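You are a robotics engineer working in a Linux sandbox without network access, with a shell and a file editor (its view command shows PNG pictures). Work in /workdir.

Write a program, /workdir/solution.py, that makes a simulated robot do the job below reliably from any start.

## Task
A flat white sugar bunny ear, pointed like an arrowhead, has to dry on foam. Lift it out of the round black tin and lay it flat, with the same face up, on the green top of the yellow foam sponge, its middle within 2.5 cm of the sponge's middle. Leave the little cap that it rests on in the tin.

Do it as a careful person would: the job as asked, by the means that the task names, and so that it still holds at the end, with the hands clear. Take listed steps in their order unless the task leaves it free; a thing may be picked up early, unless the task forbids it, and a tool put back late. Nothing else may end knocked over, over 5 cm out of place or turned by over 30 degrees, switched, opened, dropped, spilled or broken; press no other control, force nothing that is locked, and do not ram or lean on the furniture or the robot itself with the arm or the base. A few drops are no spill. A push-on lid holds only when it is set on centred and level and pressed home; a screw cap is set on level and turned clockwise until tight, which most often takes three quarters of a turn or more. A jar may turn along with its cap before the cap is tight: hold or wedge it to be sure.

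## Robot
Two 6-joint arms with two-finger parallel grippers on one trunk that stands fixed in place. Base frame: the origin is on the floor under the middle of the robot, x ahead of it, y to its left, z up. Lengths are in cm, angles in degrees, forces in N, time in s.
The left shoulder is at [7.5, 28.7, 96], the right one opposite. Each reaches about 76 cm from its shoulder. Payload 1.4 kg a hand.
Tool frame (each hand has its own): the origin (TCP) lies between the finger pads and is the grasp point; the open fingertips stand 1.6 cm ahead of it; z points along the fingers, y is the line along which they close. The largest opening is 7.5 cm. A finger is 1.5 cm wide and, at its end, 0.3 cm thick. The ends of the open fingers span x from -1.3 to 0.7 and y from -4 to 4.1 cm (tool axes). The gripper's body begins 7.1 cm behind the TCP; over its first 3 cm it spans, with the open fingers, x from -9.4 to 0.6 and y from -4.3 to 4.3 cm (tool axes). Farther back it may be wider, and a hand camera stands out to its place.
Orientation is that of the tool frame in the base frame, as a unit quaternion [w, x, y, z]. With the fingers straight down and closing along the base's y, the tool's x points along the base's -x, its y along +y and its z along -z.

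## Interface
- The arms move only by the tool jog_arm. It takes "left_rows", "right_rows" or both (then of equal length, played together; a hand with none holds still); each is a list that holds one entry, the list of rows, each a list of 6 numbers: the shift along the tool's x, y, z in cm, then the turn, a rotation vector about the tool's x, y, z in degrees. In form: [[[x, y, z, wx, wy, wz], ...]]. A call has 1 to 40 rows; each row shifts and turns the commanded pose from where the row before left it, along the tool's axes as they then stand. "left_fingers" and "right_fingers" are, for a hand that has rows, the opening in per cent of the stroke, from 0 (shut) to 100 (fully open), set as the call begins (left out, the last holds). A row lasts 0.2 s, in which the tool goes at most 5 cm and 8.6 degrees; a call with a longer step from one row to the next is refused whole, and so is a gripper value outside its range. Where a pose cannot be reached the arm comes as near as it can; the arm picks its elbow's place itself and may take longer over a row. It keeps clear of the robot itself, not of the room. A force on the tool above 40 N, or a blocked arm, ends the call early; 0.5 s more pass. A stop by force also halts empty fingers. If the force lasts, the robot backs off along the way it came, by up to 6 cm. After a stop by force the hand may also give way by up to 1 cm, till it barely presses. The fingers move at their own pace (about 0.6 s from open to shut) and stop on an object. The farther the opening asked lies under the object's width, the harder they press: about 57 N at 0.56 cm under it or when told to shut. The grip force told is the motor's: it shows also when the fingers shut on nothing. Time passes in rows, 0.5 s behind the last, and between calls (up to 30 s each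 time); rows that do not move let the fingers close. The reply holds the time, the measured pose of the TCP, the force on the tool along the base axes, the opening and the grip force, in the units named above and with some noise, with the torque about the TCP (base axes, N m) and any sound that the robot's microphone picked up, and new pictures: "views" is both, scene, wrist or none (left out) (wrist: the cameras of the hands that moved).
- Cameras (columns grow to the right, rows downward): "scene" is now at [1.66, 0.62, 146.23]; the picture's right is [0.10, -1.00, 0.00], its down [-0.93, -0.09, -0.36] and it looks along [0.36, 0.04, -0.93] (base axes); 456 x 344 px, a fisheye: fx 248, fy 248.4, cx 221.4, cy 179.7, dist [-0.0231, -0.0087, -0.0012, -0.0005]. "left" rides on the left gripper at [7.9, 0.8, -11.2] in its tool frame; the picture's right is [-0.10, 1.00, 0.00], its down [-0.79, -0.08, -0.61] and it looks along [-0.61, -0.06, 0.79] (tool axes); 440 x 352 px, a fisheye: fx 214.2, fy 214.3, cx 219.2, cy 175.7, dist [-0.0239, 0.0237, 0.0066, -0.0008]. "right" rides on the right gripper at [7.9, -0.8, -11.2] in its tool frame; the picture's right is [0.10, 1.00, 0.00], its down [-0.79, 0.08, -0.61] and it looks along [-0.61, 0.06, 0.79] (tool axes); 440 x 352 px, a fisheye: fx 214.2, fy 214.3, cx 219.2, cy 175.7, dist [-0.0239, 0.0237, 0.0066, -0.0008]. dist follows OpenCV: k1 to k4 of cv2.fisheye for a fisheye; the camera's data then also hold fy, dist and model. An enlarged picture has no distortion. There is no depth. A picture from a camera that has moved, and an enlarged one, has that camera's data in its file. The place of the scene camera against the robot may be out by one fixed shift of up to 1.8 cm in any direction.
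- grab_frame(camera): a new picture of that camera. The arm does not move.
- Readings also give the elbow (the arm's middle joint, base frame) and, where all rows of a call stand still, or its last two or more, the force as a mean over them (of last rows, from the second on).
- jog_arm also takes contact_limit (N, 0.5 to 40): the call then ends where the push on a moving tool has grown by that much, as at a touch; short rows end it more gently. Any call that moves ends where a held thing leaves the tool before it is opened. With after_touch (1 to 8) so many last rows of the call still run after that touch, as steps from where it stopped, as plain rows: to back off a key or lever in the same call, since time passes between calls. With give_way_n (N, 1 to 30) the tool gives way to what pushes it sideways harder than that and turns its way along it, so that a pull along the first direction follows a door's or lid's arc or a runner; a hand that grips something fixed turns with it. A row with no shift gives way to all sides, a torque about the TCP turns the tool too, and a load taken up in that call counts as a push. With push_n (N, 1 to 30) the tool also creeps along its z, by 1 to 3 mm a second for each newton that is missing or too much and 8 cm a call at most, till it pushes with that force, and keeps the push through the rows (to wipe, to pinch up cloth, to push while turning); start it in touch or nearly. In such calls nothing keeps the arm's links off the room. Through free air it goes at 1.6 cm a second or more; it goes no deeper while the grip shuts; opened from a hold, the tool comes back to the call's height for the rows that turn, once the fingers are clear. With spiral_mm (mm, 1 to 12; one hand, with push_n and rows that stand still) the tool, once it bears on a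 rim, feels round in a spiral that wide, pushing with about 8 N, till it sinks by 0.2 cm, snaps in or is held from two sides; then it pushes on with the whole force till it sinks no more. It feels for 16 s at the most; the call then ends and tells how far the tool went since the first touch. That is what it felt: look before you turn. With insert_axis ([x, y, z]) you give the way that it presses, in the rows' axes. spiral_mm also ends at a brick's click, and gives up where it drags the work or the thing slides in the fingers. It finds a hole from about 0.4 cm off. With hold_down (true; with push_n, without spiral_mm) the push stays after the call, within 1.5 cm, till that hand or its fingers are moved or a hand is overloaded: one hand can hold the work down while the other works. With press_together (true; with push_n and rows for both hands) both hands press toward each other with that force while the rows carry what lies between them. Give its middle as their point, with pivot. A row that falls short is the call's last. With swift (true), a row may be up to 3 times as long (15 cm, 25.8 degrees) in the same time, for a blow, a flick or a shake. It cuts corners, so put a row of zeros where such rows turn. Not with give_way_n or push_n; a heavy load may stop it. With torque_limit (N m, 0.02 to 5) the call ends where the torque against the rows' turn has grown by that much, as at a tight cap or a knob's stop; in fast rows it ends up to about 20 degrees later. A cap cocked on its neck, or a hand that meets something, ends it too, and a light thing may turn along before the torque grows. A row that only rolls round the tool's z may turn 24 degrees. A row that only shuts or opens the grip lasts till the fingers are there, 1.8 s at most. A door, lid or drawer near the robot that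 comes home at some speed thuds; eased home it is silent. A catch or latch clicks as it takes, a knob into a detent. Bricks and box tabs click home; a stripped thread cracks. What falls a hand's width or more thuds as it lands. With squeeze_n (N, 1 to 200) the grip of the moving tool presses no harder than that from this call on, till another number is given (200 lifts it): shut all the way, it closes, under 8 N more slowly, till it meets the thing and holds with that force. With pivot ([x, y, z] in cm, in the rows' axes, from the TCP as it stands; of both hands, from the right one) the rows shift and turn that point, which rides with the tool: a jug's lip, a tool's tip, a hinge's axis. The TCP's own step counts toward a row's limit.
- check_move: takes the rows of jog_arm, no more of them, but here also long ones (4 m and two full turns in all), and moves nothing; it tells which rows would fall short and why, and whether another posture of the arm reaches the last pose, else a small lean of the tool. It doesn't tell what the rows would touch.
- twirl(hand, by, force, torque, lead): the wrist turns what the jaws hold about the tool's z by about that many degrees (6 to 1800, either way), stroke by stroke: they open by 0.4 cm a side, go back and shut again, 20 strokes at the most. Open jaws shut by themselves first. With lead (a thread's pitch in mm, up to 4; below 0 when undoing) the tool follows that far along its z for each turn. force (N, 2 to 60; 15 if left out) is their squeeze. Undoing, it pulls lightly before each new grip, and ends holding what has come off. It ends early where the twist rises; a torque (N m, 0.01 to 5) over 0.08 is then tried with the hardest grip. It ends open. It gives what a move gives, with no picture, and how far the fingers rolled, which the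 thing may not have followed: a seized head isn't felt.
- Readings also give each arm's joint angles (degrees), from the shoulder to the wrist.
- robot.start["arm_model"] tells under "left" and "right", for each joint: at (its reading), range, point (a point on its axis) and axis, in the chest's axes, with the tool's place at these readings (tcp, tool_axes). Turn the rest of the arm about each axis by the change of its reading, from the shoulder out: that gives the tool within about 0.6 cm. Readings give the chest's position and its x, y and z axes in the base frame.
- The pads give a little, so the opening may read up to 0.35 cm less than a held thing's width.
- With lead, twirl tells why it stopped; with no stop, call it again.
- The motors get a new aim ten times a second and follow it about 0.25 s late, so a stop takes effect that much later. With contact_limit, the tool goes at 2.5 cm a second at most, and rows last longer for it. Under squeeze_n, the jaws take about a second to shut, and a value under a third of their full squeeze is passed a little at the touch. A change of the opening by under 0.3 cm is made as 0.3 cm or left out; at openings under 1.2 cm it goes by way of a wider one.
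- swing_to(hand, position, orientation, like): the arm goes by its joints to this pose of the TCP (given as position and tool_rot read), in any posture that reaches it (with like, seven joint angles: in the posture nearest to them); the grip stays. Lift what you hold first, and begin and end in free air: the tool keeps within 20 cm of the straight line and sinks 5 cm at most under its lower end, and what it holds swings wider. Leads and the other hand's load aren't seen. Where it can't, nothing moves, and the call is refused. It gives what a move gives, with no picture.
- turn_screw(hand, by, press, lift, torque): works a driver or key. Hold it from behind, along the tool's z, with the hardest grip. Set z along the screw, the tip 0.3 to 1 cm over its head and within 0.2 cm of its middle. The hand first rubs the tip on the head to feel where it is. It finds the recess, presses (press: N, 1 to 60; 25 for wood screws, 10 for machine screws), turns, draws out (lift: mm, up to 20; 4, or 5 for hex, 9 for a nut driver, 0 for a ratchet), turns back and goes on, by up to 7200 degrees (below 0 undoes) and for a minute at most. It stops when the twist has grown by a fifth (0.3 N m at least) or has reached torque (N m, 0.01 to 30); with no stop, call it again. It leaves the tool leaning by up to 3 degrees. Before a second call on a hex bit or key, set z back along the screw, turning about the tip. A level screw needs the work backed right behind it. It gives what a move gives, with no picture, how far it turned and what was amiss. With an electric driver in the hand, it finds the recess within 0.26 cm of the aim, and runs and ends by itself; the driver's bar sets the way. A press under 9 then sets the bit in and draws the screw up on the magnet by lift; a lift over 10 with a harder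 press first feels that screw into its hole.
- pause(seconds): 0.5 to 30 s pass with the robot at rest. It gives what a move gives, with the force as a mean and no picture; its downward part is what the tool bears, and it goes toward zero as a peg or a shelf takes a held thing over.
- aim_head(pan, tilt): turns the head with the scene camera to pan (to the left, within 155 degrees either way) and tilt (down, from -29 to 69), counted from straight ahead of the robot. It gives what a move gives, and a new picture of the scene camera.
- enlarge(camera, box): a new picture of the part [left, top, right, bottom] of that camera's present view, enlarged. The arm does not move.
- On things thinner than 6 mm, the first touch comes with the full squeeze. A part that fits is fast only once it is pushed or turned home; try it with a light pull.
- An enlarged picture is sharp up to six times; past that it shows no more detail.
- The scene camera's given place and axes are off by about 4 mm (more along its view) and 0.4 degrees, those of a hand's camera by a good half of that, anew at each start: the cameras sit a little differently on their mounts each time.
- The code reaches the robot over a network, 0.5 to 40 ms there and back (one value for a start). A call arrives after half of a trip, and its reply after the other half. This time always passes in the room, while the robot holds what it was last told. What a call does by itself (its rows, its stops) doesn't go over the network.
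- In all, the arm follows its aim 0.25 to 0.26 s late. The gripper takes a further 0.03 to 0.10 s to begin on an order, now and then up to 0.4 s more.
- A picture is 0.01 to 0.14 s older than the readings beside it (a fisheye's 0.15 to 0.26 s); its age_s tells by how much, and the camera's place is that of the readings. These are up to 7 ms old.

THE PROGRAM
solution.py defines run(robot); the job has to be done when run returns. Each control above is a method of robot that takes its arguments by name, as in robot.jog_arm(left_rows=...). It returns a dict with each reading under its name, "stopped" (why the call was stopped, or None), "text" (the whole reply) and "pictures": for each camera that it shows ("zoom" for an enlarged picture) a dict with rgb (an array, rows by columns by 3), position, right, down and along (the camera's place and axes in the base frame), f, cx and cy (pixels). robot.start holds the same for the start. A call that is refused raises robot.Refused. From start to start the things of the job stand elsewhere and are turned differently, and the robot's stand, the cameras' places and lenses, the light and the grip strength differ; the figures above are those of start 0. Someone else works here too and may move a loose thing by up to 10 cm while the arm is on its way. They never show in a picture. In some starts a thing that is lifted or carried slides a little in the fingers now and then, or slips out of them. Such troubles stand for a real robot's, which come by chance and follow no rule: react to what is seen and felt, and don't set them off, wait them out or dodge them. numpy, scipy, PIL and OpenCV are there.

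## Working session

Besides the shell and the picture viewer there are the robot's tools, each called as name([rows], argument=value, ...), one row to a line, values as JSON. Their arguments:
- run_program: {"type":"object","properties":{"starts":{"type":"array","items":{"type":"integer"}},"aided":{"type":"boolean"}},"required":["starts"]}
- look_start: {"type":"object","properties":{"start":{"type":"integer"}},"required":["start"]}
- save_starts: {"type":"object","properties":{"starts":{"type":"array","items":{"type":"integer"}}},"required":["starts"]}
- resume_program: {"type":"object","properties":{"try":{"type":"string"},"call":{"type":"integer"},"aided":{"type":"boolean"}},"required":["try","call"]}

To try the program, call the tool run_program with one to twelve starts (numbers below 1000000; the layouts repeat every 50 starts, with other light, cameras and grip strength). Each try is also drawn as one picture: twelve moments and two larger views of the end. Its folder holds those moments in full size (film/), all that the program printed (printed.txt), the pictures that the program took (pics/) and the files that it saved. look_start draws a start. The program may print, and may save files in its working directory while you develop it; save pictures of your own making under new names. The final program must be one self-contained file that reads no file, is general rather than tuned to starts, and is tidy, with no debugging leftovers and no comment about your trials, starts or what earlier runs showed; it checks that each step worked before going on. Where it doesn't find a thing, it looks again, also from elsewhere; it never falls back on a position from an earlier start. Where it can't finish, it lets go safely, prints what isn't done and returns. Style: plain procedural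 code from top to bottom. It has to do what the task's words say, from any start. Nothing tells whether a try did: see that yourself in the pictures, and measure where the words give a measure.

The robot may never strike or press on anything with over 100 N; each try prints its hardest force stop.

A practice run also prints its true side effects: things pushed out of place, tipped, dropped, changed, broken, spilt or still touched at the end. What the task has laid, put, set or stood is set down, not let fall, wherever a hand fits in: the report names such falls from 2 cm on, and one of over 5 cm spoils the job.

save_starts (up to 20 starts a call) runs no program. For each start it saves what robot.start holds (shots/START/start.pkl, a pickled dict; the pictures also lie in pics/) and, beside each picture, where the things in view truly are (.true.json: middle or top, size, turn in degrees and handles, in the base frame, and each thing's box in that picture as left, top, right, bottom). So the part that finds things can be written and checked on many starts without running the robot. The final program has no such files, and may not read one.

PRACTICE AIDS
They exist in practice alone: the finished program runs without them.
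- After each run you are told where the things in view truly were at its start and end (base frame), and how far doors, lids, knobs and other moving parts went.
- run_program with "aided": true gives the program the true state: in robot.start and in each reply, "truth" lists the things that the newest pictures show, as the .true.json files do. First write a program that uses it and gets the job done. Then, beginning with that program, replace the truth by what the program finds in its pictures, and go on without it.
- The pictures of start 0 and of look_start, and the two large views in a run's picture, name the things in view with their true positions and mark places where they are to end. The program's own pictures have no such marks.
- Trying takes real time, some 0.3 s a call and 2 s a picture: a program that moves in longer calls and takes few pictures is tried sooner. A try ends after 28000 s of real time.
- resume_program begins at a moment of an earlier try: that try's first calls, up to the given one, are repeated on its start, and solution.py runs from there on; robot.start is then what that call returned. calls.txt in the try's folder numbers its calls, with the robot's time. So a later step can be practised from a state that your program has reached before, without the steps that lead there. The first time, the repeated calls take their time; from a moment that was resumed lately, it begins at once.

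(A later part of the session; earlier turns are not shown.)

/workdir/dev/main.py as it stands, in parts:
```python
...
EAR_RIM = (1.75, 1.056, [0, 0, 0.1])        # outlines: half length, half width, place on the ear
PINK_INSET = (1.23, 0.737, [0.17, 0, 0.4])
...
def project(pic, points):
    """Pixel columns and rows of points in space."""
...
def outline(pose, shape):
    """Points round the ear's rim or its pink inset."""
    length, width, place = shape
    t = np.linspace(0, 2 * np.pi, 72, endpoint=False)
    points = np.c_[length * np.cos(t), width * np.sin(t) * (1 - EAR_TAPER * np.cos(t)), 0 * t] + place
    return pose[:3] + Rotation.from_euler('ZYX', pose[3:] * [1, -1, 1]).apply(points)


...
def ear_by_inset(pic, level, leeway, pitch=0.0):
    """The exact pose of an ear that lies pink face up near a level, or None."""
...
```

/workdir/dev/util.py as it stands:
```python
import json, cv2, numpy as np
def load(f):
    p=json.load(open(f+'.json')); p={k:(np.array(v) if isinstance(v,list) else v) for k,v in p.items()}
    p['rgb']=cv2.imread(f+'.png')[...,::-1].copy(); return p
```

run_program(starts=[0,1,2,3,7,9,10,11,12,13], aided=true)

```text
start 0: the program ran to its end; ended at 49 s after 43 calls; force stops 0; side effects: ear was dropped, not set down; ear doesn't lie flat; picture: runs/012_start0/film.png
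truly, at the start (base frame, cm): sugar bunny ear middle [51.0, -15.0, 77.7], turned 0.0 degrees; sponge middle [48.7, 18.1, 77.6]; cake tin middle [51.0, -15.0, 79.7], turned -90.0 degrees
truly, at the end (base frame, cm): sugar bunny ear middle [49.8, -12.8, 77.3], turned -110.0 degrees; sponge middle [48.7, 18.1, 77.6]; cake tin middle [51.0, -15.0, 79.7], turned -90.0 degrees; lid middle [50.4, -15.1, 76.9], turned -92.0 degrees; ramekin middle [67.5, -12.5, 78.3], turned -90.0 degrees; golden syrup bottle middle [78.0, -18.0, 84.3], turned -70.0 degrees; golden syrup bottle flip lid middle [78.0, -18.0, 93.1], turned to -0.0 degrees (shut 0.0, open 150.0); tub lid middle [71.5, 8.5, 76.4], turned -90.0 degrees; plain cupcake in a yellow case middle [79.1, -33.1, 80.2]
truly, parts that move: golden syrup bottle flip lid turns from 0 (shut) to 150 (open) degrees: -0 at the start, -0 to -0 on the way, -0 at the end
h 11 True slack 6.1 [ 49.96 -15.84  77.68   6.29   0.    -0.  ]
h 6 True slack 6.4 [ 49.99 -16.01  77.71   6.28   0.    -0.  ]
h 3 True slack 6.4 [ 50.   -16.01  77.72   6.29   0.     0.  ]
down 1.0 w 4.6 tip [ 50.16 -16.42  78.89] in tool [0.07 0.19 1.21] [0. 0. 0.]
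down 0.2 w 4.6 tip [ 49.95 -16.56  77.9 ] in tool [-0.44  0.01  0.34] [0. 0. 0.]
down -0.7 w 4.6 tip [ 49.91 -16.49  76.97] in tool [-0.82 -0.   -0.52] [359.   0.   0.]
shut w 3.46 tip [ 49.9  -16.51  76.81] in tool [-0.86  0.17 -0.67] [359.   0.   1.]
go [0, 0, 3.2] True t w 3.46 tip [ 49.5  -16.54  79.25] in tool [-0.87  0.16 -0.65] [358.   0.   0.]
go [-2, 0, 11] True t w 3.46 tip [ 47.7  -16.64  87.03] in tool [-0.86  0.16 -0.66] [358.   0.   0.]
go [-6, 14, 11] True t w 3.46 tip [43.69 -2.46 88.24] in tool [-0.86  0.16 -0.66] [359.   1.   1.]
go [-6, 0, 11] True t w 3.4 tip [ 43.84 -16.46  87.37] in tool [-0.87  0.15 -0.59] [357.   5.   0.]
go [-6, 14, 11] True t w 3.37 tip [43.94 -2.41 88.3 ] in tool [-0.82  0.12 -0.66] [351.  10.   2.]
go [-2, 0, 11] True t w 3.37 tip [ 47.93 -16.49  87.44] in tool [-0.86  0.13 -0.59] [353.   9.   0.]
go [0, 0, 3] False t w 1.84 tip [ 49.83 -16.17  80.42] none

start 1: the program ran to its end; ended at 49 s after 43 calls; force stops 0; side effects: ear is still touched; picture: runs/012_start1/film.png
truly, at the start (base frame, cm): sugar bunny ear middle [46.0, -14.2, 77.7], turned 0.0 degrees; sponge middle [47.8, 19.2, 77.6]; cake tin middle [46.0, -14.2, 79.7], turned -90.0 degrees; lid middle [46.0, -14.2, 76.9], turned -90.0 degrees; tub lid middle [66.5, 9.3, 76.4], turned -90.0 degrees; ramekin middle [62.5, -11.7, 78.3], turned -90.0 degrees
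truly, at the end (base frame, cm): sugar bunny ear middle [45.8, -14.2, 81.2], turned 10.0 degrees; sponge middle [47.8, 19.2, 77.6]; cake tin middle [46.0, -14.2, 79.7], turned -90.0 degrees; lid middle [45.3, -14.3, 76.9], turned -94.0 degrees; ramekin middle [62.5, -11.7, 78.3], turned -90.0 degrees; golden syrup bottle middle [73.0, -17.2, 84.3], turned -70.0 degrees; golden syrup bottle flip lid middle [73.0, -17.2, 93.1], turned to -0.0 degrees (shut 0.0, open 150.0); tub lid middle [66.5, 9.3, 76.4], turned -90.0 degrees; plain cupcake in a yellow case middle [74.1, -32.3, 80.2]; cooling rack middle [85.0, -36.2, 76.9], turned 0.0 degrees
truly, parts that move: golden syrup bottle flip lid turns from 0 (shut) to 150 (open) degrees: -0 at the start, -0 to -0 on the way, -0 at the end
h 11 True slack 7.0 [ 47.05 -13.38  77.53   6.28   0.     0.  ]
h 6 True slack 8.7 [ 47.09 -13.35  77.55   6.28   0.     0.01]
h 3 True slack 8.6 [ 47.09 -13.32  77.59   6.28   0.     0.02]
down 1.0 w 4.6 tip [ 47.19 -13.8   78.46] in tool [-0.07  0.17  0.89] [0. 0. 0.]
down 0.2 w 4.6 tip [ 47.1  -13.9   77.83] in tool [-0.42  0.05  0.38] [359.   0.   0.]
down -0.7 w 4.6 tip [ 47.06 -13.91  77.08] in tool [-0.73 -0.   -0.32] [359.   0.   0.]
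shut w 3.4 tip [ 46.95 -13.95  76.83] in tool [-0.86  0.17 -0.5 ] [359.   0.   0.]
go [0, 0, 3.2] True t w 3.4 tip [ 46.57 -14.09  79.31] in tool [-0.86  0.17 -0.52] [358.   0.   0.]
go [-2, 0, 11] True t w 3.4 tip [ 44.67 -14.28  87.05] in tool [-0.86  0.17 -0.53] [359.   0.   0.]
go [-6, 14, 11] True t w 3.4 tip [40.7  -0.15 88.05] in tool [-0.81  0.17 -0.51] [7. 2. 1.]
go [-6, 0, 11] True t w 3.38 tip [ 41.02 -13.97  87.55] in tool [-0.79  0.17 -0.52] [10.  2.  0.]
go [-6, 14, 11] True t w 3.38 tip [40.84 -0.1  88.  ] in tool [-0.79  0.17 -0.52] [10.  3.  1.]
go [-2, 0, 11] True t w 3.38 tip [ 45.  -14.1  87.4] in tool [-0.8   0.17 -0.51] [10.  2.  0.]
go [0, 0, 3] True t w 3.38 tip [ 47.05 -13.95  80.37] in tool [-0.8   0.17 -0.5 ] [10.  3.  0.]

start 2: the program ran to its end; ended at 48 s after 43 calls; force stops 0; side effects: ear is still touched; picture: runs/012_start2/film.png
truly, at the start (base frame, cm): sugar bunny ear middle [38.6, -7.0, 77.7], turned 0.0 degrees; sponge middle [40.8, 19.5, 77.6]; cake tin middle [38.6, -7.0, 79.7], turned -90.0 degrees; lid middle [38.6, -7.0, 76.9], turned -90.0 degrees; tub lid middle [59.1, 16.5, 76.4], turned -90.0 degrees; ramekin middle [55.1, -4.5, 78.3], turned -90.0 degrees; golden syrup bottle flip lid middle [65.6, -10.0, 93.1], turned to -0.0 degrees (shut 0.0, open 150.0)
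truly, at the end (base frame, cm): sugar bunny ear middle [38.4, -6.8, 81.1], turned 0.0 degrees; sponge middle [40.8, 19.5, 77.6]; cake tin middle [38.6, -7.0, 79.7], turned -90.0 degrees; lid middle [38.1, -7.1, 76.9], turned -94.0 degrees; ramekin middle [55.1, -4.5, 78.3], turned -90.0 degrees; golden syrup bottle middle [65.6, -10.0, 84.3], turned -70.0 degrees; golden syrup bottle flip lid middle [65.6, -10.0, 93.1], turned to -0.0 degrees (shut 0.0, open 150.0); tub lid middle [59.1, 16.5, 76.4], turned -90.0 degrees; plain cupcake in a yellow case middle [66.7, -25.1, 80.2]; cooling rack middle [77.6, -29.0, 76.9], turned 0.0 degrees
truly, parts that move: golden syrup bottle flip lid turns from 0 (shut) to 150 (open) degrees: -0 at the start, -0 to -0 on the way, -0 at the end
h 11 True slack 11.0 [36.97 -6.36 77.57  6.28  0.    0.  ]
h 6 True slack 13.3 [36.94 -6.37 77.64  6.27  0.    0.01]
h 3 True slack 13.5 [36.91 -6.34 77.71  6.27  0.    0.01]
down 1.0 w 4.6 tip [37.02 -6.72 78.86] in tool [0.07 0.18 1.27] [359.   0.   1.]
down 0.2 w 4.6 tip [36.89 -6.77 77.85] in tool [-0.41  0.06  0.37] [359.   0.   1.]
down -0.7 w 4.6 tip [36.82 -6.81 76.89] in tool [-0.79 -0.04 -0.49] [359.   0.   1.]
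shut w 3.43 tip [36.75 -6.83 76.72] in tool [-0.91  0.16 -0.66] [359.   0.   1.]
go [0, 0, 3.2] True t w 3.43 tip [36.54 -6.94 79.36] in tool [-0.91  0.16 -0.66] [359.   0.   0.]
go [-2, 0, 11] True t w 3.43 tip [34.53 -6.92 87.16] in tool [-0.91  0.16 -0.67] [358.   0.   0.]
go [-6, 14, 11] True t w 3.43 tip [30.59  7.27 87.85] in tool [-0.92  0.16 -0.66] [358.   0.   1.]
go [-6, 0, 11] True t w 3.43 tip [30.83 -6.49 87.33] in tool [-0.92  0.16 -0.66] [359.   0.   0.]
go [-6, 14, 11] True t w 3.43 tip [30.6   7.28 87.6 ] in tool [-0.92  0.16 -0.66] [359.   0.   2.]
go [-2, 0, 11] True t w 3.43 tip [35.1  -6.46 87.25] in tool [-0.91  0.16 -0.66] [359.   0.   0.]
go [0, 0, 3] True t w 3.43 tip [36.86 -6.7  80.05] in tool [-0.91  0.16 -0.65] [0. 0. 0.]

start 3: the program ran to its end; ended at 47 s after 43 calls; force stops 0; side effects: ear is still touched; picture: runs/012_start3/film.png
truly, at the start (base frame, cm): sugar bunny ear middle [51.0, -16.9, 77.7], turned 0.0 degrees; sponge middle [51.3, 2.6, 77.6]; cake tin middle [51.0, -16.9, 79.7], turned -90.0 degrees
truly, at the end (base frame, cm): sugar bunny ear middle [51.1, -16.6, 81.2], turned 0.0 degrees; sponge middle [51.3, 2.6, 77.6]; cake tin middle [51.0, -16.9, 79.7], turned -90.0 degrees; lid middle [50.7, -16.9, 76.9], turned -91.0 degrees; ramekin middle [67.5, -14.4, 78.3], turned -90.0 degrees; golden syrup bottle middle [78.0, -19.9, 84.3], turned -70.0 degrees; golden syrup bottle flip lid middle [78.0, -19.9, 93.1], turned to -0.0 degrees (shut 0.0, open 150.0); tub lid middle [71.5, 6.6, 76.4], turned -90.0 degrees; plain cupcake in a yellow case middle [79.1, -35.0, 80.2]; cooling rack middle [90.0, -38.9, 76.9], turned 0.0 degrees
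truly, parts that move: golden syrup bottle flip lid turns from 0 (shut) to 150 (open) degrees: -0 at the start, -0 to -0 on the way, -0 at the end
h 11 True slack 7.7 [ 52.41 -16.98  77.6    6.27  -0.    -0.  ]
h 6 True slack 7.9 [ 52.45 -16.99  77.81   6.27  -0.    -0.  ]
h 3 True slack 7.0 [ 52.41 -17.92  77.65   6.28   0.     0.01]
down 1.0 w 4.6 tip [ 52.4  -18.52  78.64] in tool [-0.23  0.01  1.13] [0. 0. 1.]
down 0.2 w 4.6 tip [ 52.49 -18.5   77.9 ] in tool [-0.44  0.09  0.42] [359.   0.   1.]
down -0.7 w 4.6 tip [ 52.77 -18.37  77.01] in tool [-0.67  0.39 -0.48] [359.   0.   1.]
shut w 3.4 tip [ 52.66 -18.37  76.93] in tool [-0.68  0.16 -0.52] [359.   0.   1.]
go [0, 0, 3.2] True t w 3.42 tip [ 52.24 -18.53  79.51] in tool [-0.68  0.16 -0.52] [358.   0.   1.]
go [-2, 0, 11] True t w 3.42 tip [ 50.4  -18.51  87.  ] in tool [-0.68  0.16 -0.52] [357.   0.   1.]
go [-6, 14, 11] True t w 3.42 tip [46.41 -4.7  88.09] in tool [-0.69  0.16 -0.51] [359.   0.   1.]
go [-6, 0, 11] True t w 3.42 tip [ 46.77 -18.32  87.56] in tool [-0.68  0.16 -0.52] [358.   0.   0.]
go [-6, 14, 11] True t w 3.42 tip [46.51 -4.57 88.16] in tool [-0.68  0.17 -0.51] [0. 0. 1.]
go [-2, 0, 11] True t w 3.42 tip [ 50.38 -18.44  87.28] in tool [-0.69  0.16 -0.52] [358.   0.   0.]
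go [0, 0, 3] True t w 3.42 tip [ 52.7  -18.29  80.43] in tool [-0.68  0.17 -0.52] [0. 0. 0.]

start 7: the program ran to its end; ended at 47 s after 43 calls; force stops 0; side effects: ear is still touched; picture: runs/012_start7/film.png
truly, at the start (base frame, cm): sugar bunny ear middle [51.0, -12.9, 77.7], turned 0.0 degrees; sponge middle [59.5, 20.4, 77.6]; cake tin middle [51.0, -12.9, 79.7], turned -90.0 degrees; lid middle [51.0, -12.9, 76.9], turned -90.0 degrees
truly, at the end (base frame, cm): sugar bunny ear middle [50.9, -12.8, 81.3], turned 0.0 degrees; sponge middle [59.5, 20.4, 77.6]; cake tin middle [51.0, -12.9, 79.7], turned -90.0 degrees; lid middle [50.5, -13.0, 76.9], turned -92.0 degrees; ramekin middle [67.5, -10.4, 78.3], turned -90.0 degrees; golden syrup bottle middle [78.0, -15.9, 84.3], turned -70.0 degrees; golden syrup bottle flip lid middle [78.0, -15.9, 93.1], turned to -0.0 degrees (shut 0.0, open 150.0); tub lid middle [71.5, 10.6, 76.4], turned -90.0 degrees; plain cupcake in a yellow case middle [79.1, -31.0, 80.2]; cooling rack middle [90.0, -34.9, 76.9], turned 0.0 degrees
truly, parts that move: golden syrup bottle flip lid turns from 0 (shut) to 150 (open) degrees: -0 at the start, -0 to -0 on the way, -0 at the end
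h 11 True slack 5.9 [ 51.33 -14.02  77.57   6.28   0.     0.  ]
h 6 True slack 6.2 [ 51.35 -14.1   77.62   6.28   0.    -0.  ]
h 3 True slack 6.2 [ 51.36 -14.1   77.6    6.28   0.     0.01]
down 1.0 w 4.6 tip [ 51.56 -14.52  78.79] in tool [-0.01  0.19  1.34] [0. 0. 0.]
down 0.2 w 4.6 tip [ 51.42 -14.58  77.74] in tool [-0.45  0.03  0.39] [359.   0.   1.]
down -0.7 w 4.6 tip [ 51.47 -14.45  76.87] in tool [-0.69  0.1  -0.44] [359.   0.   1.]
shut w 3.38 tip [ 51.31 -14.51  76.61] in tool [-0.79  0.16 -0.66] [359.   0.   0.]
go [0, 0, 3.2] True t w 3.38 tip [ 50.9  -14.66  78.96] in tool [-0.77  0.16 -0.69] [357.   0.   0.]
go [-2, 0, 11] True t w 3.38 tip [ 49.19 -14.68  86.59] in tool [-0.78  0.16 -0.69] [357.   0.   0.]
go [-6, 14, 11] True t w 3.38 tip [45.19 -0.62 88.1 ] in tool [-0.78  0.17 -0.67] [0. 0. 1.]
go [-6, 0, 11] True t w 3.38 tip [ 45.15 -14.53  87.08] in tool [-0.78  0.16 -0.68] [358.   0.   0.]
go [-6, 14, 11] True t w 3.38 tip [45.25 -0.67 88.  ] in tool [-0.78  0.17 -0.67] [0. 0. 1.]
go [-2, 0, 11] True t w 3.38 tip [ 49.44 -14.49  86.95] in tool [-0.78  0.16 -0.67] [358.   0.   0.]
go [0, 0, 3] True t w 3.38 tip [ 51.45 -14.46  80.21] in tool [-0.79  0.17 -0.66] [0. 0. 0.]

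start 9: the program ran to its end; ended at 47 s after 43 calls; force stops 0; side effects: ear is still touched; picture: runs/012_start9/film.png
truly, at the start (base frame, cm): sugar bunny ear middle [46.4, -7.0, 77.7], turned 0.0 degrees; sponge middle [45.7, 27.3, 77.6]; cake tin middle [46.4, -7.0, 79.7], turned -90.0 degrees; lid middle [46.4, -7.0, 76.9], turned -90.0 degrees; tub lid middle [66.9, 16.5, 76.4], turned -90.0 degrees
truly, at the end (base frame, cm): sugar bunny ear middle [46.4, -6.8, 81.4], turned 0.0 degrees; sponge middle [45.7, 27.3, 77.6]; cake tin middle [46.4, -7.0, 79.7], turned -90.0 degrees; lid middle [45.9, -7.1, 76.9], turned -94.0 degrees; ramekin middle [62.9, -4.5, 78.3], turned -90.0 degrees; golden syrup bottle middle [73.4, -10.0, 84.3], turned -70.0 degrees; golden syrup bottle flip lid middle [73.4, -10.0, 93.1], turned to -0.0 degrees (shut 0.0, open 150.0); tub lid middle [66.9, 16.5, 76.4], turned -90.0 degrees; plain cupcake in a yellow case middle [74.5, -25.1, 80.2]; cooling rack middle [85.4, -29.0, 76.9], turned 0.0 degrees
truly, parts that move: golden syrup bottle flip lid turns from 0 (shut) to 150 (open) degrees: -0 at the start, -0 to -0 on the way, -0 at the end
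h 11 True slack 6.6 [46.14 -4.82 77.62  6.28  0.    0.  ]
h 6 True slack 7.1 [46.15 -4.86 77.62  6.29  0.    0.  ]
h 3 True slack 7.0 [46.13 -4.85 77.57  6.29  0.    0.  ]
down 1.0 w 4.6 tip [46.13 -5.24 78.45] in tool [-0.07  0.04  0.95] [0. 0. 1.]
down 0.2 w 4.6 tip [46.21 -5.33 77.98] in tool [-0.33  0.14  0.57] [0. 0. 0.]
down -0.7 w 4.6 tip [45.85 -5.46 76.61] in tool [-0.99 -0.22 -0.71] [359.   0.   1.]
shut w 3.46 tip [45.93 -5.42 76.57] in tool [-0.95  0.16 -0.7 ] [0. 0. 1.]
go [0, 0, 3.2] True t w 3.46 tip [45.75 -5.53 79.01] in tool [-0.95  0.16 -0.73] [358.   0.   0.]
go [-2, 0, 11] True t w 3.46 tip [43.89 -5.7  86.8 ] in tool [-0.94  0.16 -0.74] [358.   0.   0.]
go [-6, 14, 11] True t w 3.46 tip [40.12  8.53 88.01] in tool [-0.96  0.16 -0.72] [0. 0. 1.]
go [-6, 0, 11] True t w 3.46 tip [40.05 -5.4  87.21] in tool [-0.95  0.16 -0.73] [359.   0.   0.]
go [-6, 14, 11] True t w 3.46 tip [40.06  8.49 88.08] in tool [-0.96  0.16 -0.72] [0. 0. 1.]
go [-2, 0, 11] True t w 3.46 tip [44.11 -5.3  87.17] in tool [-0.95  0.16 -0.73] [359.   0.   0.]
go [0, 0, 3] True t w 3.46 tip [46.22 -5.28 80.25] in tool [-0.96  0.17 -0.72] [0. 1. 0.]

start 10: the program ran to its end; ended at 49 s after 43 calls; force stops 0; side effects: ear is still touched; picture: runs/012_start10/film.png
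truly, at the start (base frame, cm): sugar bunny ear middle [51.0, -12.1, 77.7], turned 0.0 degrees; sponge middle [47.8, 10.8, 77.6]; cake tin middle [51.0, -12.1, 79.7], turned -90.0 degrees
truly, at the end (base frame, cm): sugar bunny ear middle [51.1, -11.9, 81.5], turned 0.0 degrees; sponge middle [47.8, 10.8, 77.6]; cake tin middle [51.0, -12.1, 79.7], turned -90.0 degrees; lid middle [50.6, -12.2, 76.9], turned -92.0 degrees; ramekin middle [67.5, -9.6, 78.3], turned -90.0 degrees; golden syrup bottle middle [78.0, -15.1, 84.3], turned -70.0 degrees; golden syrup bottle flip lid middle [78.0, -15.1, 93.1], turned to -0.0 degrees (shut 0.0, open 150.0); tub lid middle [71.5, 11.4, 76.4], turned -90.0 degrees; plain cupcake in a yellow case middle [79.1, -30.2, 80.2]; cooling rack middle [90.0, -34.1, 76.9], turned 0.0 degrees
truly, parts that move: golden syrup bottle flip lid turns from 0 (shut) to 150 (open) degrees: -0 at the start, -0 to -0 on the way, -0 at the end
h 11 True slack 5.4 [ 50.1  -11.28  77.53   6.28   0.     0.  ]
h 6 True slack 5.8 [ 50.11 -11.23  77.49   6.28   0.     0.01]
h 3 True slack 5.8 [ 50.11 -11.22  77.54   6.28   0.     0.  ]
down 1.0 w 4.58 tip [ 50.29 -11.65  78.76] in tool [0.08 0.2  1.29] [0. 0. 0.]
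down 0.2 w 4.58 tip [ 50.05 -11.71  77.64] in tool [-0.44 -0.04  0.27] [359.   0.   1.]
down -0.7 w 4.58 tip [ 50.05 -11.75  76.86] in tool [-0.76 -0.07 -0.43] [359.   0.   1.]
shut w 3.39 tip [ 50.16 -11.68  76.8 ] in tool [-0.72  0.16 -0.46] [359.   0.   1.]
go [0, 0, 3.2] True t w 3.39 tip [ 49.81 -11.86  78.99] in tool [-0.71  0.16 -0.48] [357.   0.   0.]
go [-2, 0, 11] True t w 3.39 tip [ 47.96 -11.93  86.92] in tool [-0.72  0.16 -0.47] [358.   0.   0.]
go [-6, 14, 11] True t w 3.39 tip [44.23  2.22 88.17] in tool [-0.73  0.16 -0.46] [0. 0. 1.]
go [-6, 0, 11] True t w 3.39 tip [ 44.29 -11.68  87.39] in tool [-0.72  0.16 -0.47] [358.   0.   0.]
go [-6, 14, 11] True t w 3.39 tip [44.31  2.31 88.35] in tool [-0.73  0.16 -0.46] [0. 0. 1.]
go [-2, 0, 11] True t w 3.39 tip [ 48.17 -11.55  87.23] in tool [-0.73  0.16 -0.46] [358.   0.   0.]
go [0, 0, 3] True t w 3.39 tip [ 50.41 -11.53  80.58] in tool [-0.73  0.16 -0.45] [0. 0. 0.]

start 11: the program ran to its end; ended at 50 s after 43 calls; force stops 0; side effects: ear is still touched; picture: runs/012_start11/film.png
truly, at the start (base frame, cm): sugar bunny ear middle [41.8, -7.0, 77.7], turned 0.0 degrees; sponge middle [50.9, 24.8, 77.6]; cake tin middle [41.8, -7.0, 79.7], turned -90.0 degrees; lid middle [41.8, -7.0, 76.9], turned -90.0 degrees; tub lid middle [62.3, 16.5, 76.4], turned -90.0 degrees; ramekin middle [58.3, -4.5, 78.3], turned -90.0 degrees; golden syrup bottle flip lid middle [68.8, -10.0, 93.1], turned to -0.0 degrees (shut 0.0, open 150.0)
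truly, at the end (base frame, cm): sugar bunny ear middle [41.7, -6.8, 81.4], turned 0.0 degrees; sponge middle [50.9, 24.8, 77.6]; cake tin middle [41.8, -7.0, 79.7], turned -90.0 degrees; lid middle [41.4, -7.1, 76.9], turned -92.0 degrees; ramekin middle [58.3, -4.5, 78.3], turned -90.0 degrees; golden syrup bottle middle [68.8, -10.0, 84.3], turned -70.0 degrees; golden syrup bottle flip lid middle [68.8, -10.0, 93.1], turned to -0.0 degrees (shut 0.0, open 150.0); tub lid middle [62.3, 16.5, 76.4], turned -90.0 degrees; plain cupcake in a yellow case middle [69.9, -25.1, 80.2]; cooling rack middle [80.8, -29.0, 76.9], turned 0.0 degrees
truly, parts that move: golden syrup bottle flip lid turns from 0 (shut) to 150 (open) degrees: -0 at the start, -0 to -0 on the way, -0 at the end
h 11 True slack 10.8 [41.6  -7.83 77.63  6.29  0.    0.  ]
h 6 True slack 11.5 [41.66 -7.87 77.6   6.28  0.    0.  ]
h 3 True slack 11.7 [41.68 -7.83 77.59  6.28  0.    0.01]
down 1.0 w 4.6 tip [41.69 -8.4  78.61] in tool [-0.14  0.03  1.09] [359.   0.   1.]
down 0.2 w 4.6 tip [41.67 -8.31 77.8 ] in tool [-0.46  0.08  0.36] [359.   0.   1.]
down -0.7 w 4.6 tip [41.69 -8.22 77.02] in tool [-0.72  0.12 -0.35] [359.   0.   1.]
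shut w 3.41 tip [41.67 -8.26 76.98] in tool [-0.74  0.16 -0.39] [359.   0.   1.]
go [0, 0, 3.2] True t w 3.41 tip [41.39 -8.41 79.41] in tool [-0.74  0.16 -0.39] [358.   0.   0.]
go [-2, 0, 11] True t w 3.41 tip [39.41 -8.4  87.33] in tool [-0.74  0.16 -0.4 ] [358.   0.   0.]
go [-6, 14, 11] True t w 3.41 tip [35.51  5.69 88.4 ] in tool [-0.74  0.16 -0.4 ] [0. 0. 1.]
go [-6, 0, 11] True t w 3.41 tip [35.52 -8.2  87.68] in tool [-0.75  0.16 -0.39] [359.   0.   0.]
go [-6, 14, 11] True t w 3.41 tip [35.57  5.73 88.3 ] in tool [-0.75  0.16 -0.39] [0. 0. 1.]
go [-2, 0, 11] True t w 3.41 tip [39.82 -8.19 87.67] in tool [-0.75  0.16 -0.39] [359.   0.   0.]
go [0, 0, 3] True t w 3.41 tip [41.76 -8.15 80.7 ] in tool [-0.73  0.16 -0.41] [1. 0. 0.]

start 12: the program ran to its end; ended at 48 s after 43 calls; force stops 0; side effects: ear is still touched; ear doesn't lie flat; picture: runs/012_start12/film.png
truly, at the start (base frame, cm): sugar bunny ear middle [50.4, -12.0, 77.7], turned 0.0 degrees; sponge middle [51.9, 22.1, 77.6]; cake tin middle [50.4, -12.0, 79.7], turned -90.0 degrees; lid middle [50.4, -12.0, 76.9], turned -90.0 degrees
truly, at the end (base frame, cm): sugar bunny ear middle [50.4, -11.9, 81.0], turned -10.0 degrees; sponge middle [51.9, 22.1, 77.6]; cake tin middle [50.4, -12.0, 79.7], turned -90.0 degrees; lid middle [49.9, -12.1, 76.9], turned -93.0 degrees; ramekin middle [66.9, -9.5, 78.3], turned -90.0 degrees; golden syrup bottle middle [77.4, -15.0, 84.3], turned -70.0 degrees; golden syrup bottle flip lid middle [77.4, -15.0, 93.1], turned to -0.0 degrees (shut 0.0, open 150.0); tub lid middle [70.9, 11.5, 76.4], turned -90.0 degrees; cooling rack middle [89.4, -34.0, 76.9], turned 0.0 degrees
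truly, parts that move: golden syrup bottle flip lid turns from 0 (shut) to 150 (open) degrees: -0 at the start, -0 to -0 on the way, -0 at the end
h 11 True slack 7.4 [ 49.41 -11.4   78.11   6.31   0.    -0.01]
h 6 True slack 7.1 [ 49.31 -11.35  78.17   6.31   0.    -0.01]
h 3 True slack 7.2 [ 49.31 -11.37  78.11   6.31   0.    -0.01]
down 1.0 w 4.6 tip [ 49.67 -11.73  79.39] in tool [0.12 0.4  1.27] [  2.   0. 359.]
down 0.2 w 4.6 tip [ 49.28 -11.94  78.39] in tool [-0.46  0.01  0.47] [  1.   1. 359.]
down -0.7 w 4.6 tip [ 49.25 -11.83  77.31] in tool [-0.92  0.05 -0.52] [  1.   1. 359.]
shut w 3.39 tip [ 49.26 -11.85  77.3 ] in tool [-0.92  0.15 -0.51] [  1.   1. 359.]
go [0, 0, 3.2] True t w 3.39 tip [ 49.04 -11.98  79.62] in tool [-0.9   0.16 -0.53] [  0.   0. 359.]
go [-2, 0, 11] True t w 3.43 tip [ 47.39 -12.01  87.37] in tool [-0.9   0.16 -0.55] [  1.   0. 359.]
go [-6, 14, 11] True t w 3.39 tip [43.61  2.18 88.73] in tool [-0.89  0.14 -0.42] [354.   7.   0.]
go [-6, 0, 11] True t w 3.39 tip [ 43.4  -11.91  87.91] in tool [-0.88  0.14 -0.43] [354.   6. 358.]
go [-6, 14, 11] True t w 3.39 tip [43.44  2.08 88.72] in tool [-0.88  0.14 -0.43] [354.   7.   0.]
go [-2, 0, 11] True t w 3.28 tip [ 47.37 -12.    87.76] in tool [-0.89  0.12 -0.4 ] [350.  10. 359.]
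go [0, 0, 3] True t w 3.28 tip [ 49.45 -11.9   80.66] in tool [-0.89  0.12 -0.39] [350.  11. 359.]

start 13: the program ran to its end; ended at 50 s after 43 calls; force stops 0; side effects: ear is still touched; picture: runs/012_start13/film.png
truly, at the start (base frame, cm): sugar bunny ear middle [51.0, -12.5, 77.7], turned 0.0 degrees; sponge middle [53.7, 3.6, 77.6]; cake tin middle [51.0, -12.5, 79.7], turned -90.0 degrees
truly, at the end (base frame, cm): sugar bunny ear middle [50.9, -12.3, 81.1], turned -4.0 degrees; sponge middle [53.7, 3.6, 77.6]; cake tin middle [51.0, -12.5, 79.7], turned -90.0 degrees; lid middle [50.5, -12.6, 76.9], turned -92.0 degrees; ramekin middle [67.5, -10.0, 78.3], turned -90.0 degrees; golden syrup bottle middle [78.0, -15.5, 84.3], turned -70.0 degrees; golden syrup bottle flip lid middle [78.0, -15.5, 93.1], turned to -0.0 degrees (shut 0.0, open 150.0); tub lid middle [71.5, 11.0, 76.4], turned -90.0 degrees; cooling rack middle [90.0, -34.5, 76.9], turned 0.0 degrees
truly, parts that move: golden syrup bottle flip lid turns from 0 (shut) to 150 (open) degrees: -0 at the start, -0 to -0 on the way, -0 at the end
h 11 True slack 5.8 [ 51.76 -11.68  77.26   6.28   0.     0.  ]
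h 6 True slack 6.2 [ 51.73 -11.71  77.42   6.28   0.     0.  ]
h 3 True slack 6.1 [ 51.73 -11.75  77.53   6.28   0.     0.01]
down 1.0 w 4.6 tip [ 51.82 -12.36  78.78] in tool [0.15 0.01 1.22] [0. 0. 0.]
down 0.2 w 4.6 tip [ 51.73 -12.69  77.54] in tool [-0.65 -0.09  0.22] [359.   0.   1.]
down -0.7 w 4.6 tip [ 51.96 -12.53  77.  ] in tool [-0.76  0.19 -0.27] [359.   0.   0.]
shut w 3.41 tip [ 51.84 -12.54  76.77] in tool [-0.89  0.17 -0.46] [359.   0.   1.]
go [0, 0, 3.2] True t w 3.41 tip [ 51.46 -12.67  79.1 ] in tool [-0.9   0.16 -0.42] [357.   5.   0.]
go [-2, 0, 11] True t w 3.41 tip [ 49.66 -12.8   86.82] in tool [-0.88  0.16 -0.43] [356.   5.   1.]
go [-6, 14, 11] True t w 3.41 tip [45.96  1.34 88.06] in tool [-0.89  0.16 -0.41] [357.   6.   1.]
go [-6, 0, 11] True t w 3.41 tip [ 45.86 -12.67  87.29] in tool [-0.88  0.16 -0.42] [357.   5.   0.]
go [-6, 14, 11] True t w 3.41 tip [45.81  1.45 88.08] in tool [-0.89  0.16 -0.41] [357.   6.   1.]
go [-2, 0, 11] True t w 3.41 tip [ 49.83 -12.71  87.21] in tool [-0.88  0.16 -0.42] [356.   5.   0.]
go [0, 0, 3] True t w 3.41 tip [ 51.92 -12.45  80.23] in tool [-0.89  0.16 -0.41] [356.   6.   0.]
```

```bash
cd /workdir; cat > dev/t_shape.py <<'E'
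import sys, pickle, time, glob; sys.path.insert(0,'dev')
from main import *
from util import load
out=[]
for s,ks in ((7,(8,11,13)),(10,(8,11,13))):
    fs=sorted(glob.glob(f'runs/012_start{s}/pics/*zoom.png'))
    for k in ks:
        p=load(fs[k][:-4])
        # level guess from camera
        e=None
        for lv in np.arange(76,92,1.5):
            e=ear_by_inset(p,lv,np.array([9,9,30,3,1,1.]))
            if e is not None: break
        print(fs[k],e)
        im=cv2.resize((255*(p['rgb']/255.)**0.7).astype(np.uint8),None,fx=1.4,fy=1.4,interpolation=cv2.INTER_CUBIC)
        if e is not None:
            for sh,c in ((PINK_INSET,(0,255,255)),(EAR_RIM,(0,0,255))):
                for q in project(p,outline(e,sh)): cv2.circle(im,(int((q[0]+.5)*1.4),int((q[1]+.5)*1.4)),1,c,-1)
        out.append(im)
cv2.imwrite('dev/a.png',np.vstack([np.hstack(out[:3]),np.hstack(out[3:])])[...,::-1])
E
python dev/t_shape.py
```

```text
runs/012_start7/pics/026_zoom.png [ 50.67 -12.67  77.35   6.24   0.01   0.  ]
runs/012_start7/pics/033_zoom.png [ 50.47 -12.68  77.32   6.23   0.01   0.01]
runs/012_start7/pics/037_zoom.png [ 48.36 -12.85  87.31   6.24  -0.02  -0.  ]
runs/012_start10/pics/026_zoom.png [ 50.67 -12.24  78.04   6.25  -0.01   0.01]
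runs/012_start10/pics/033_zoom.png [ 50.62 -12.21  78.     6.22  -0.01   0.01]
runs/012_start10/pics/037_zoom.png [ 48.43 -12.45  88.12   6.24  -0.03   0.01]
```

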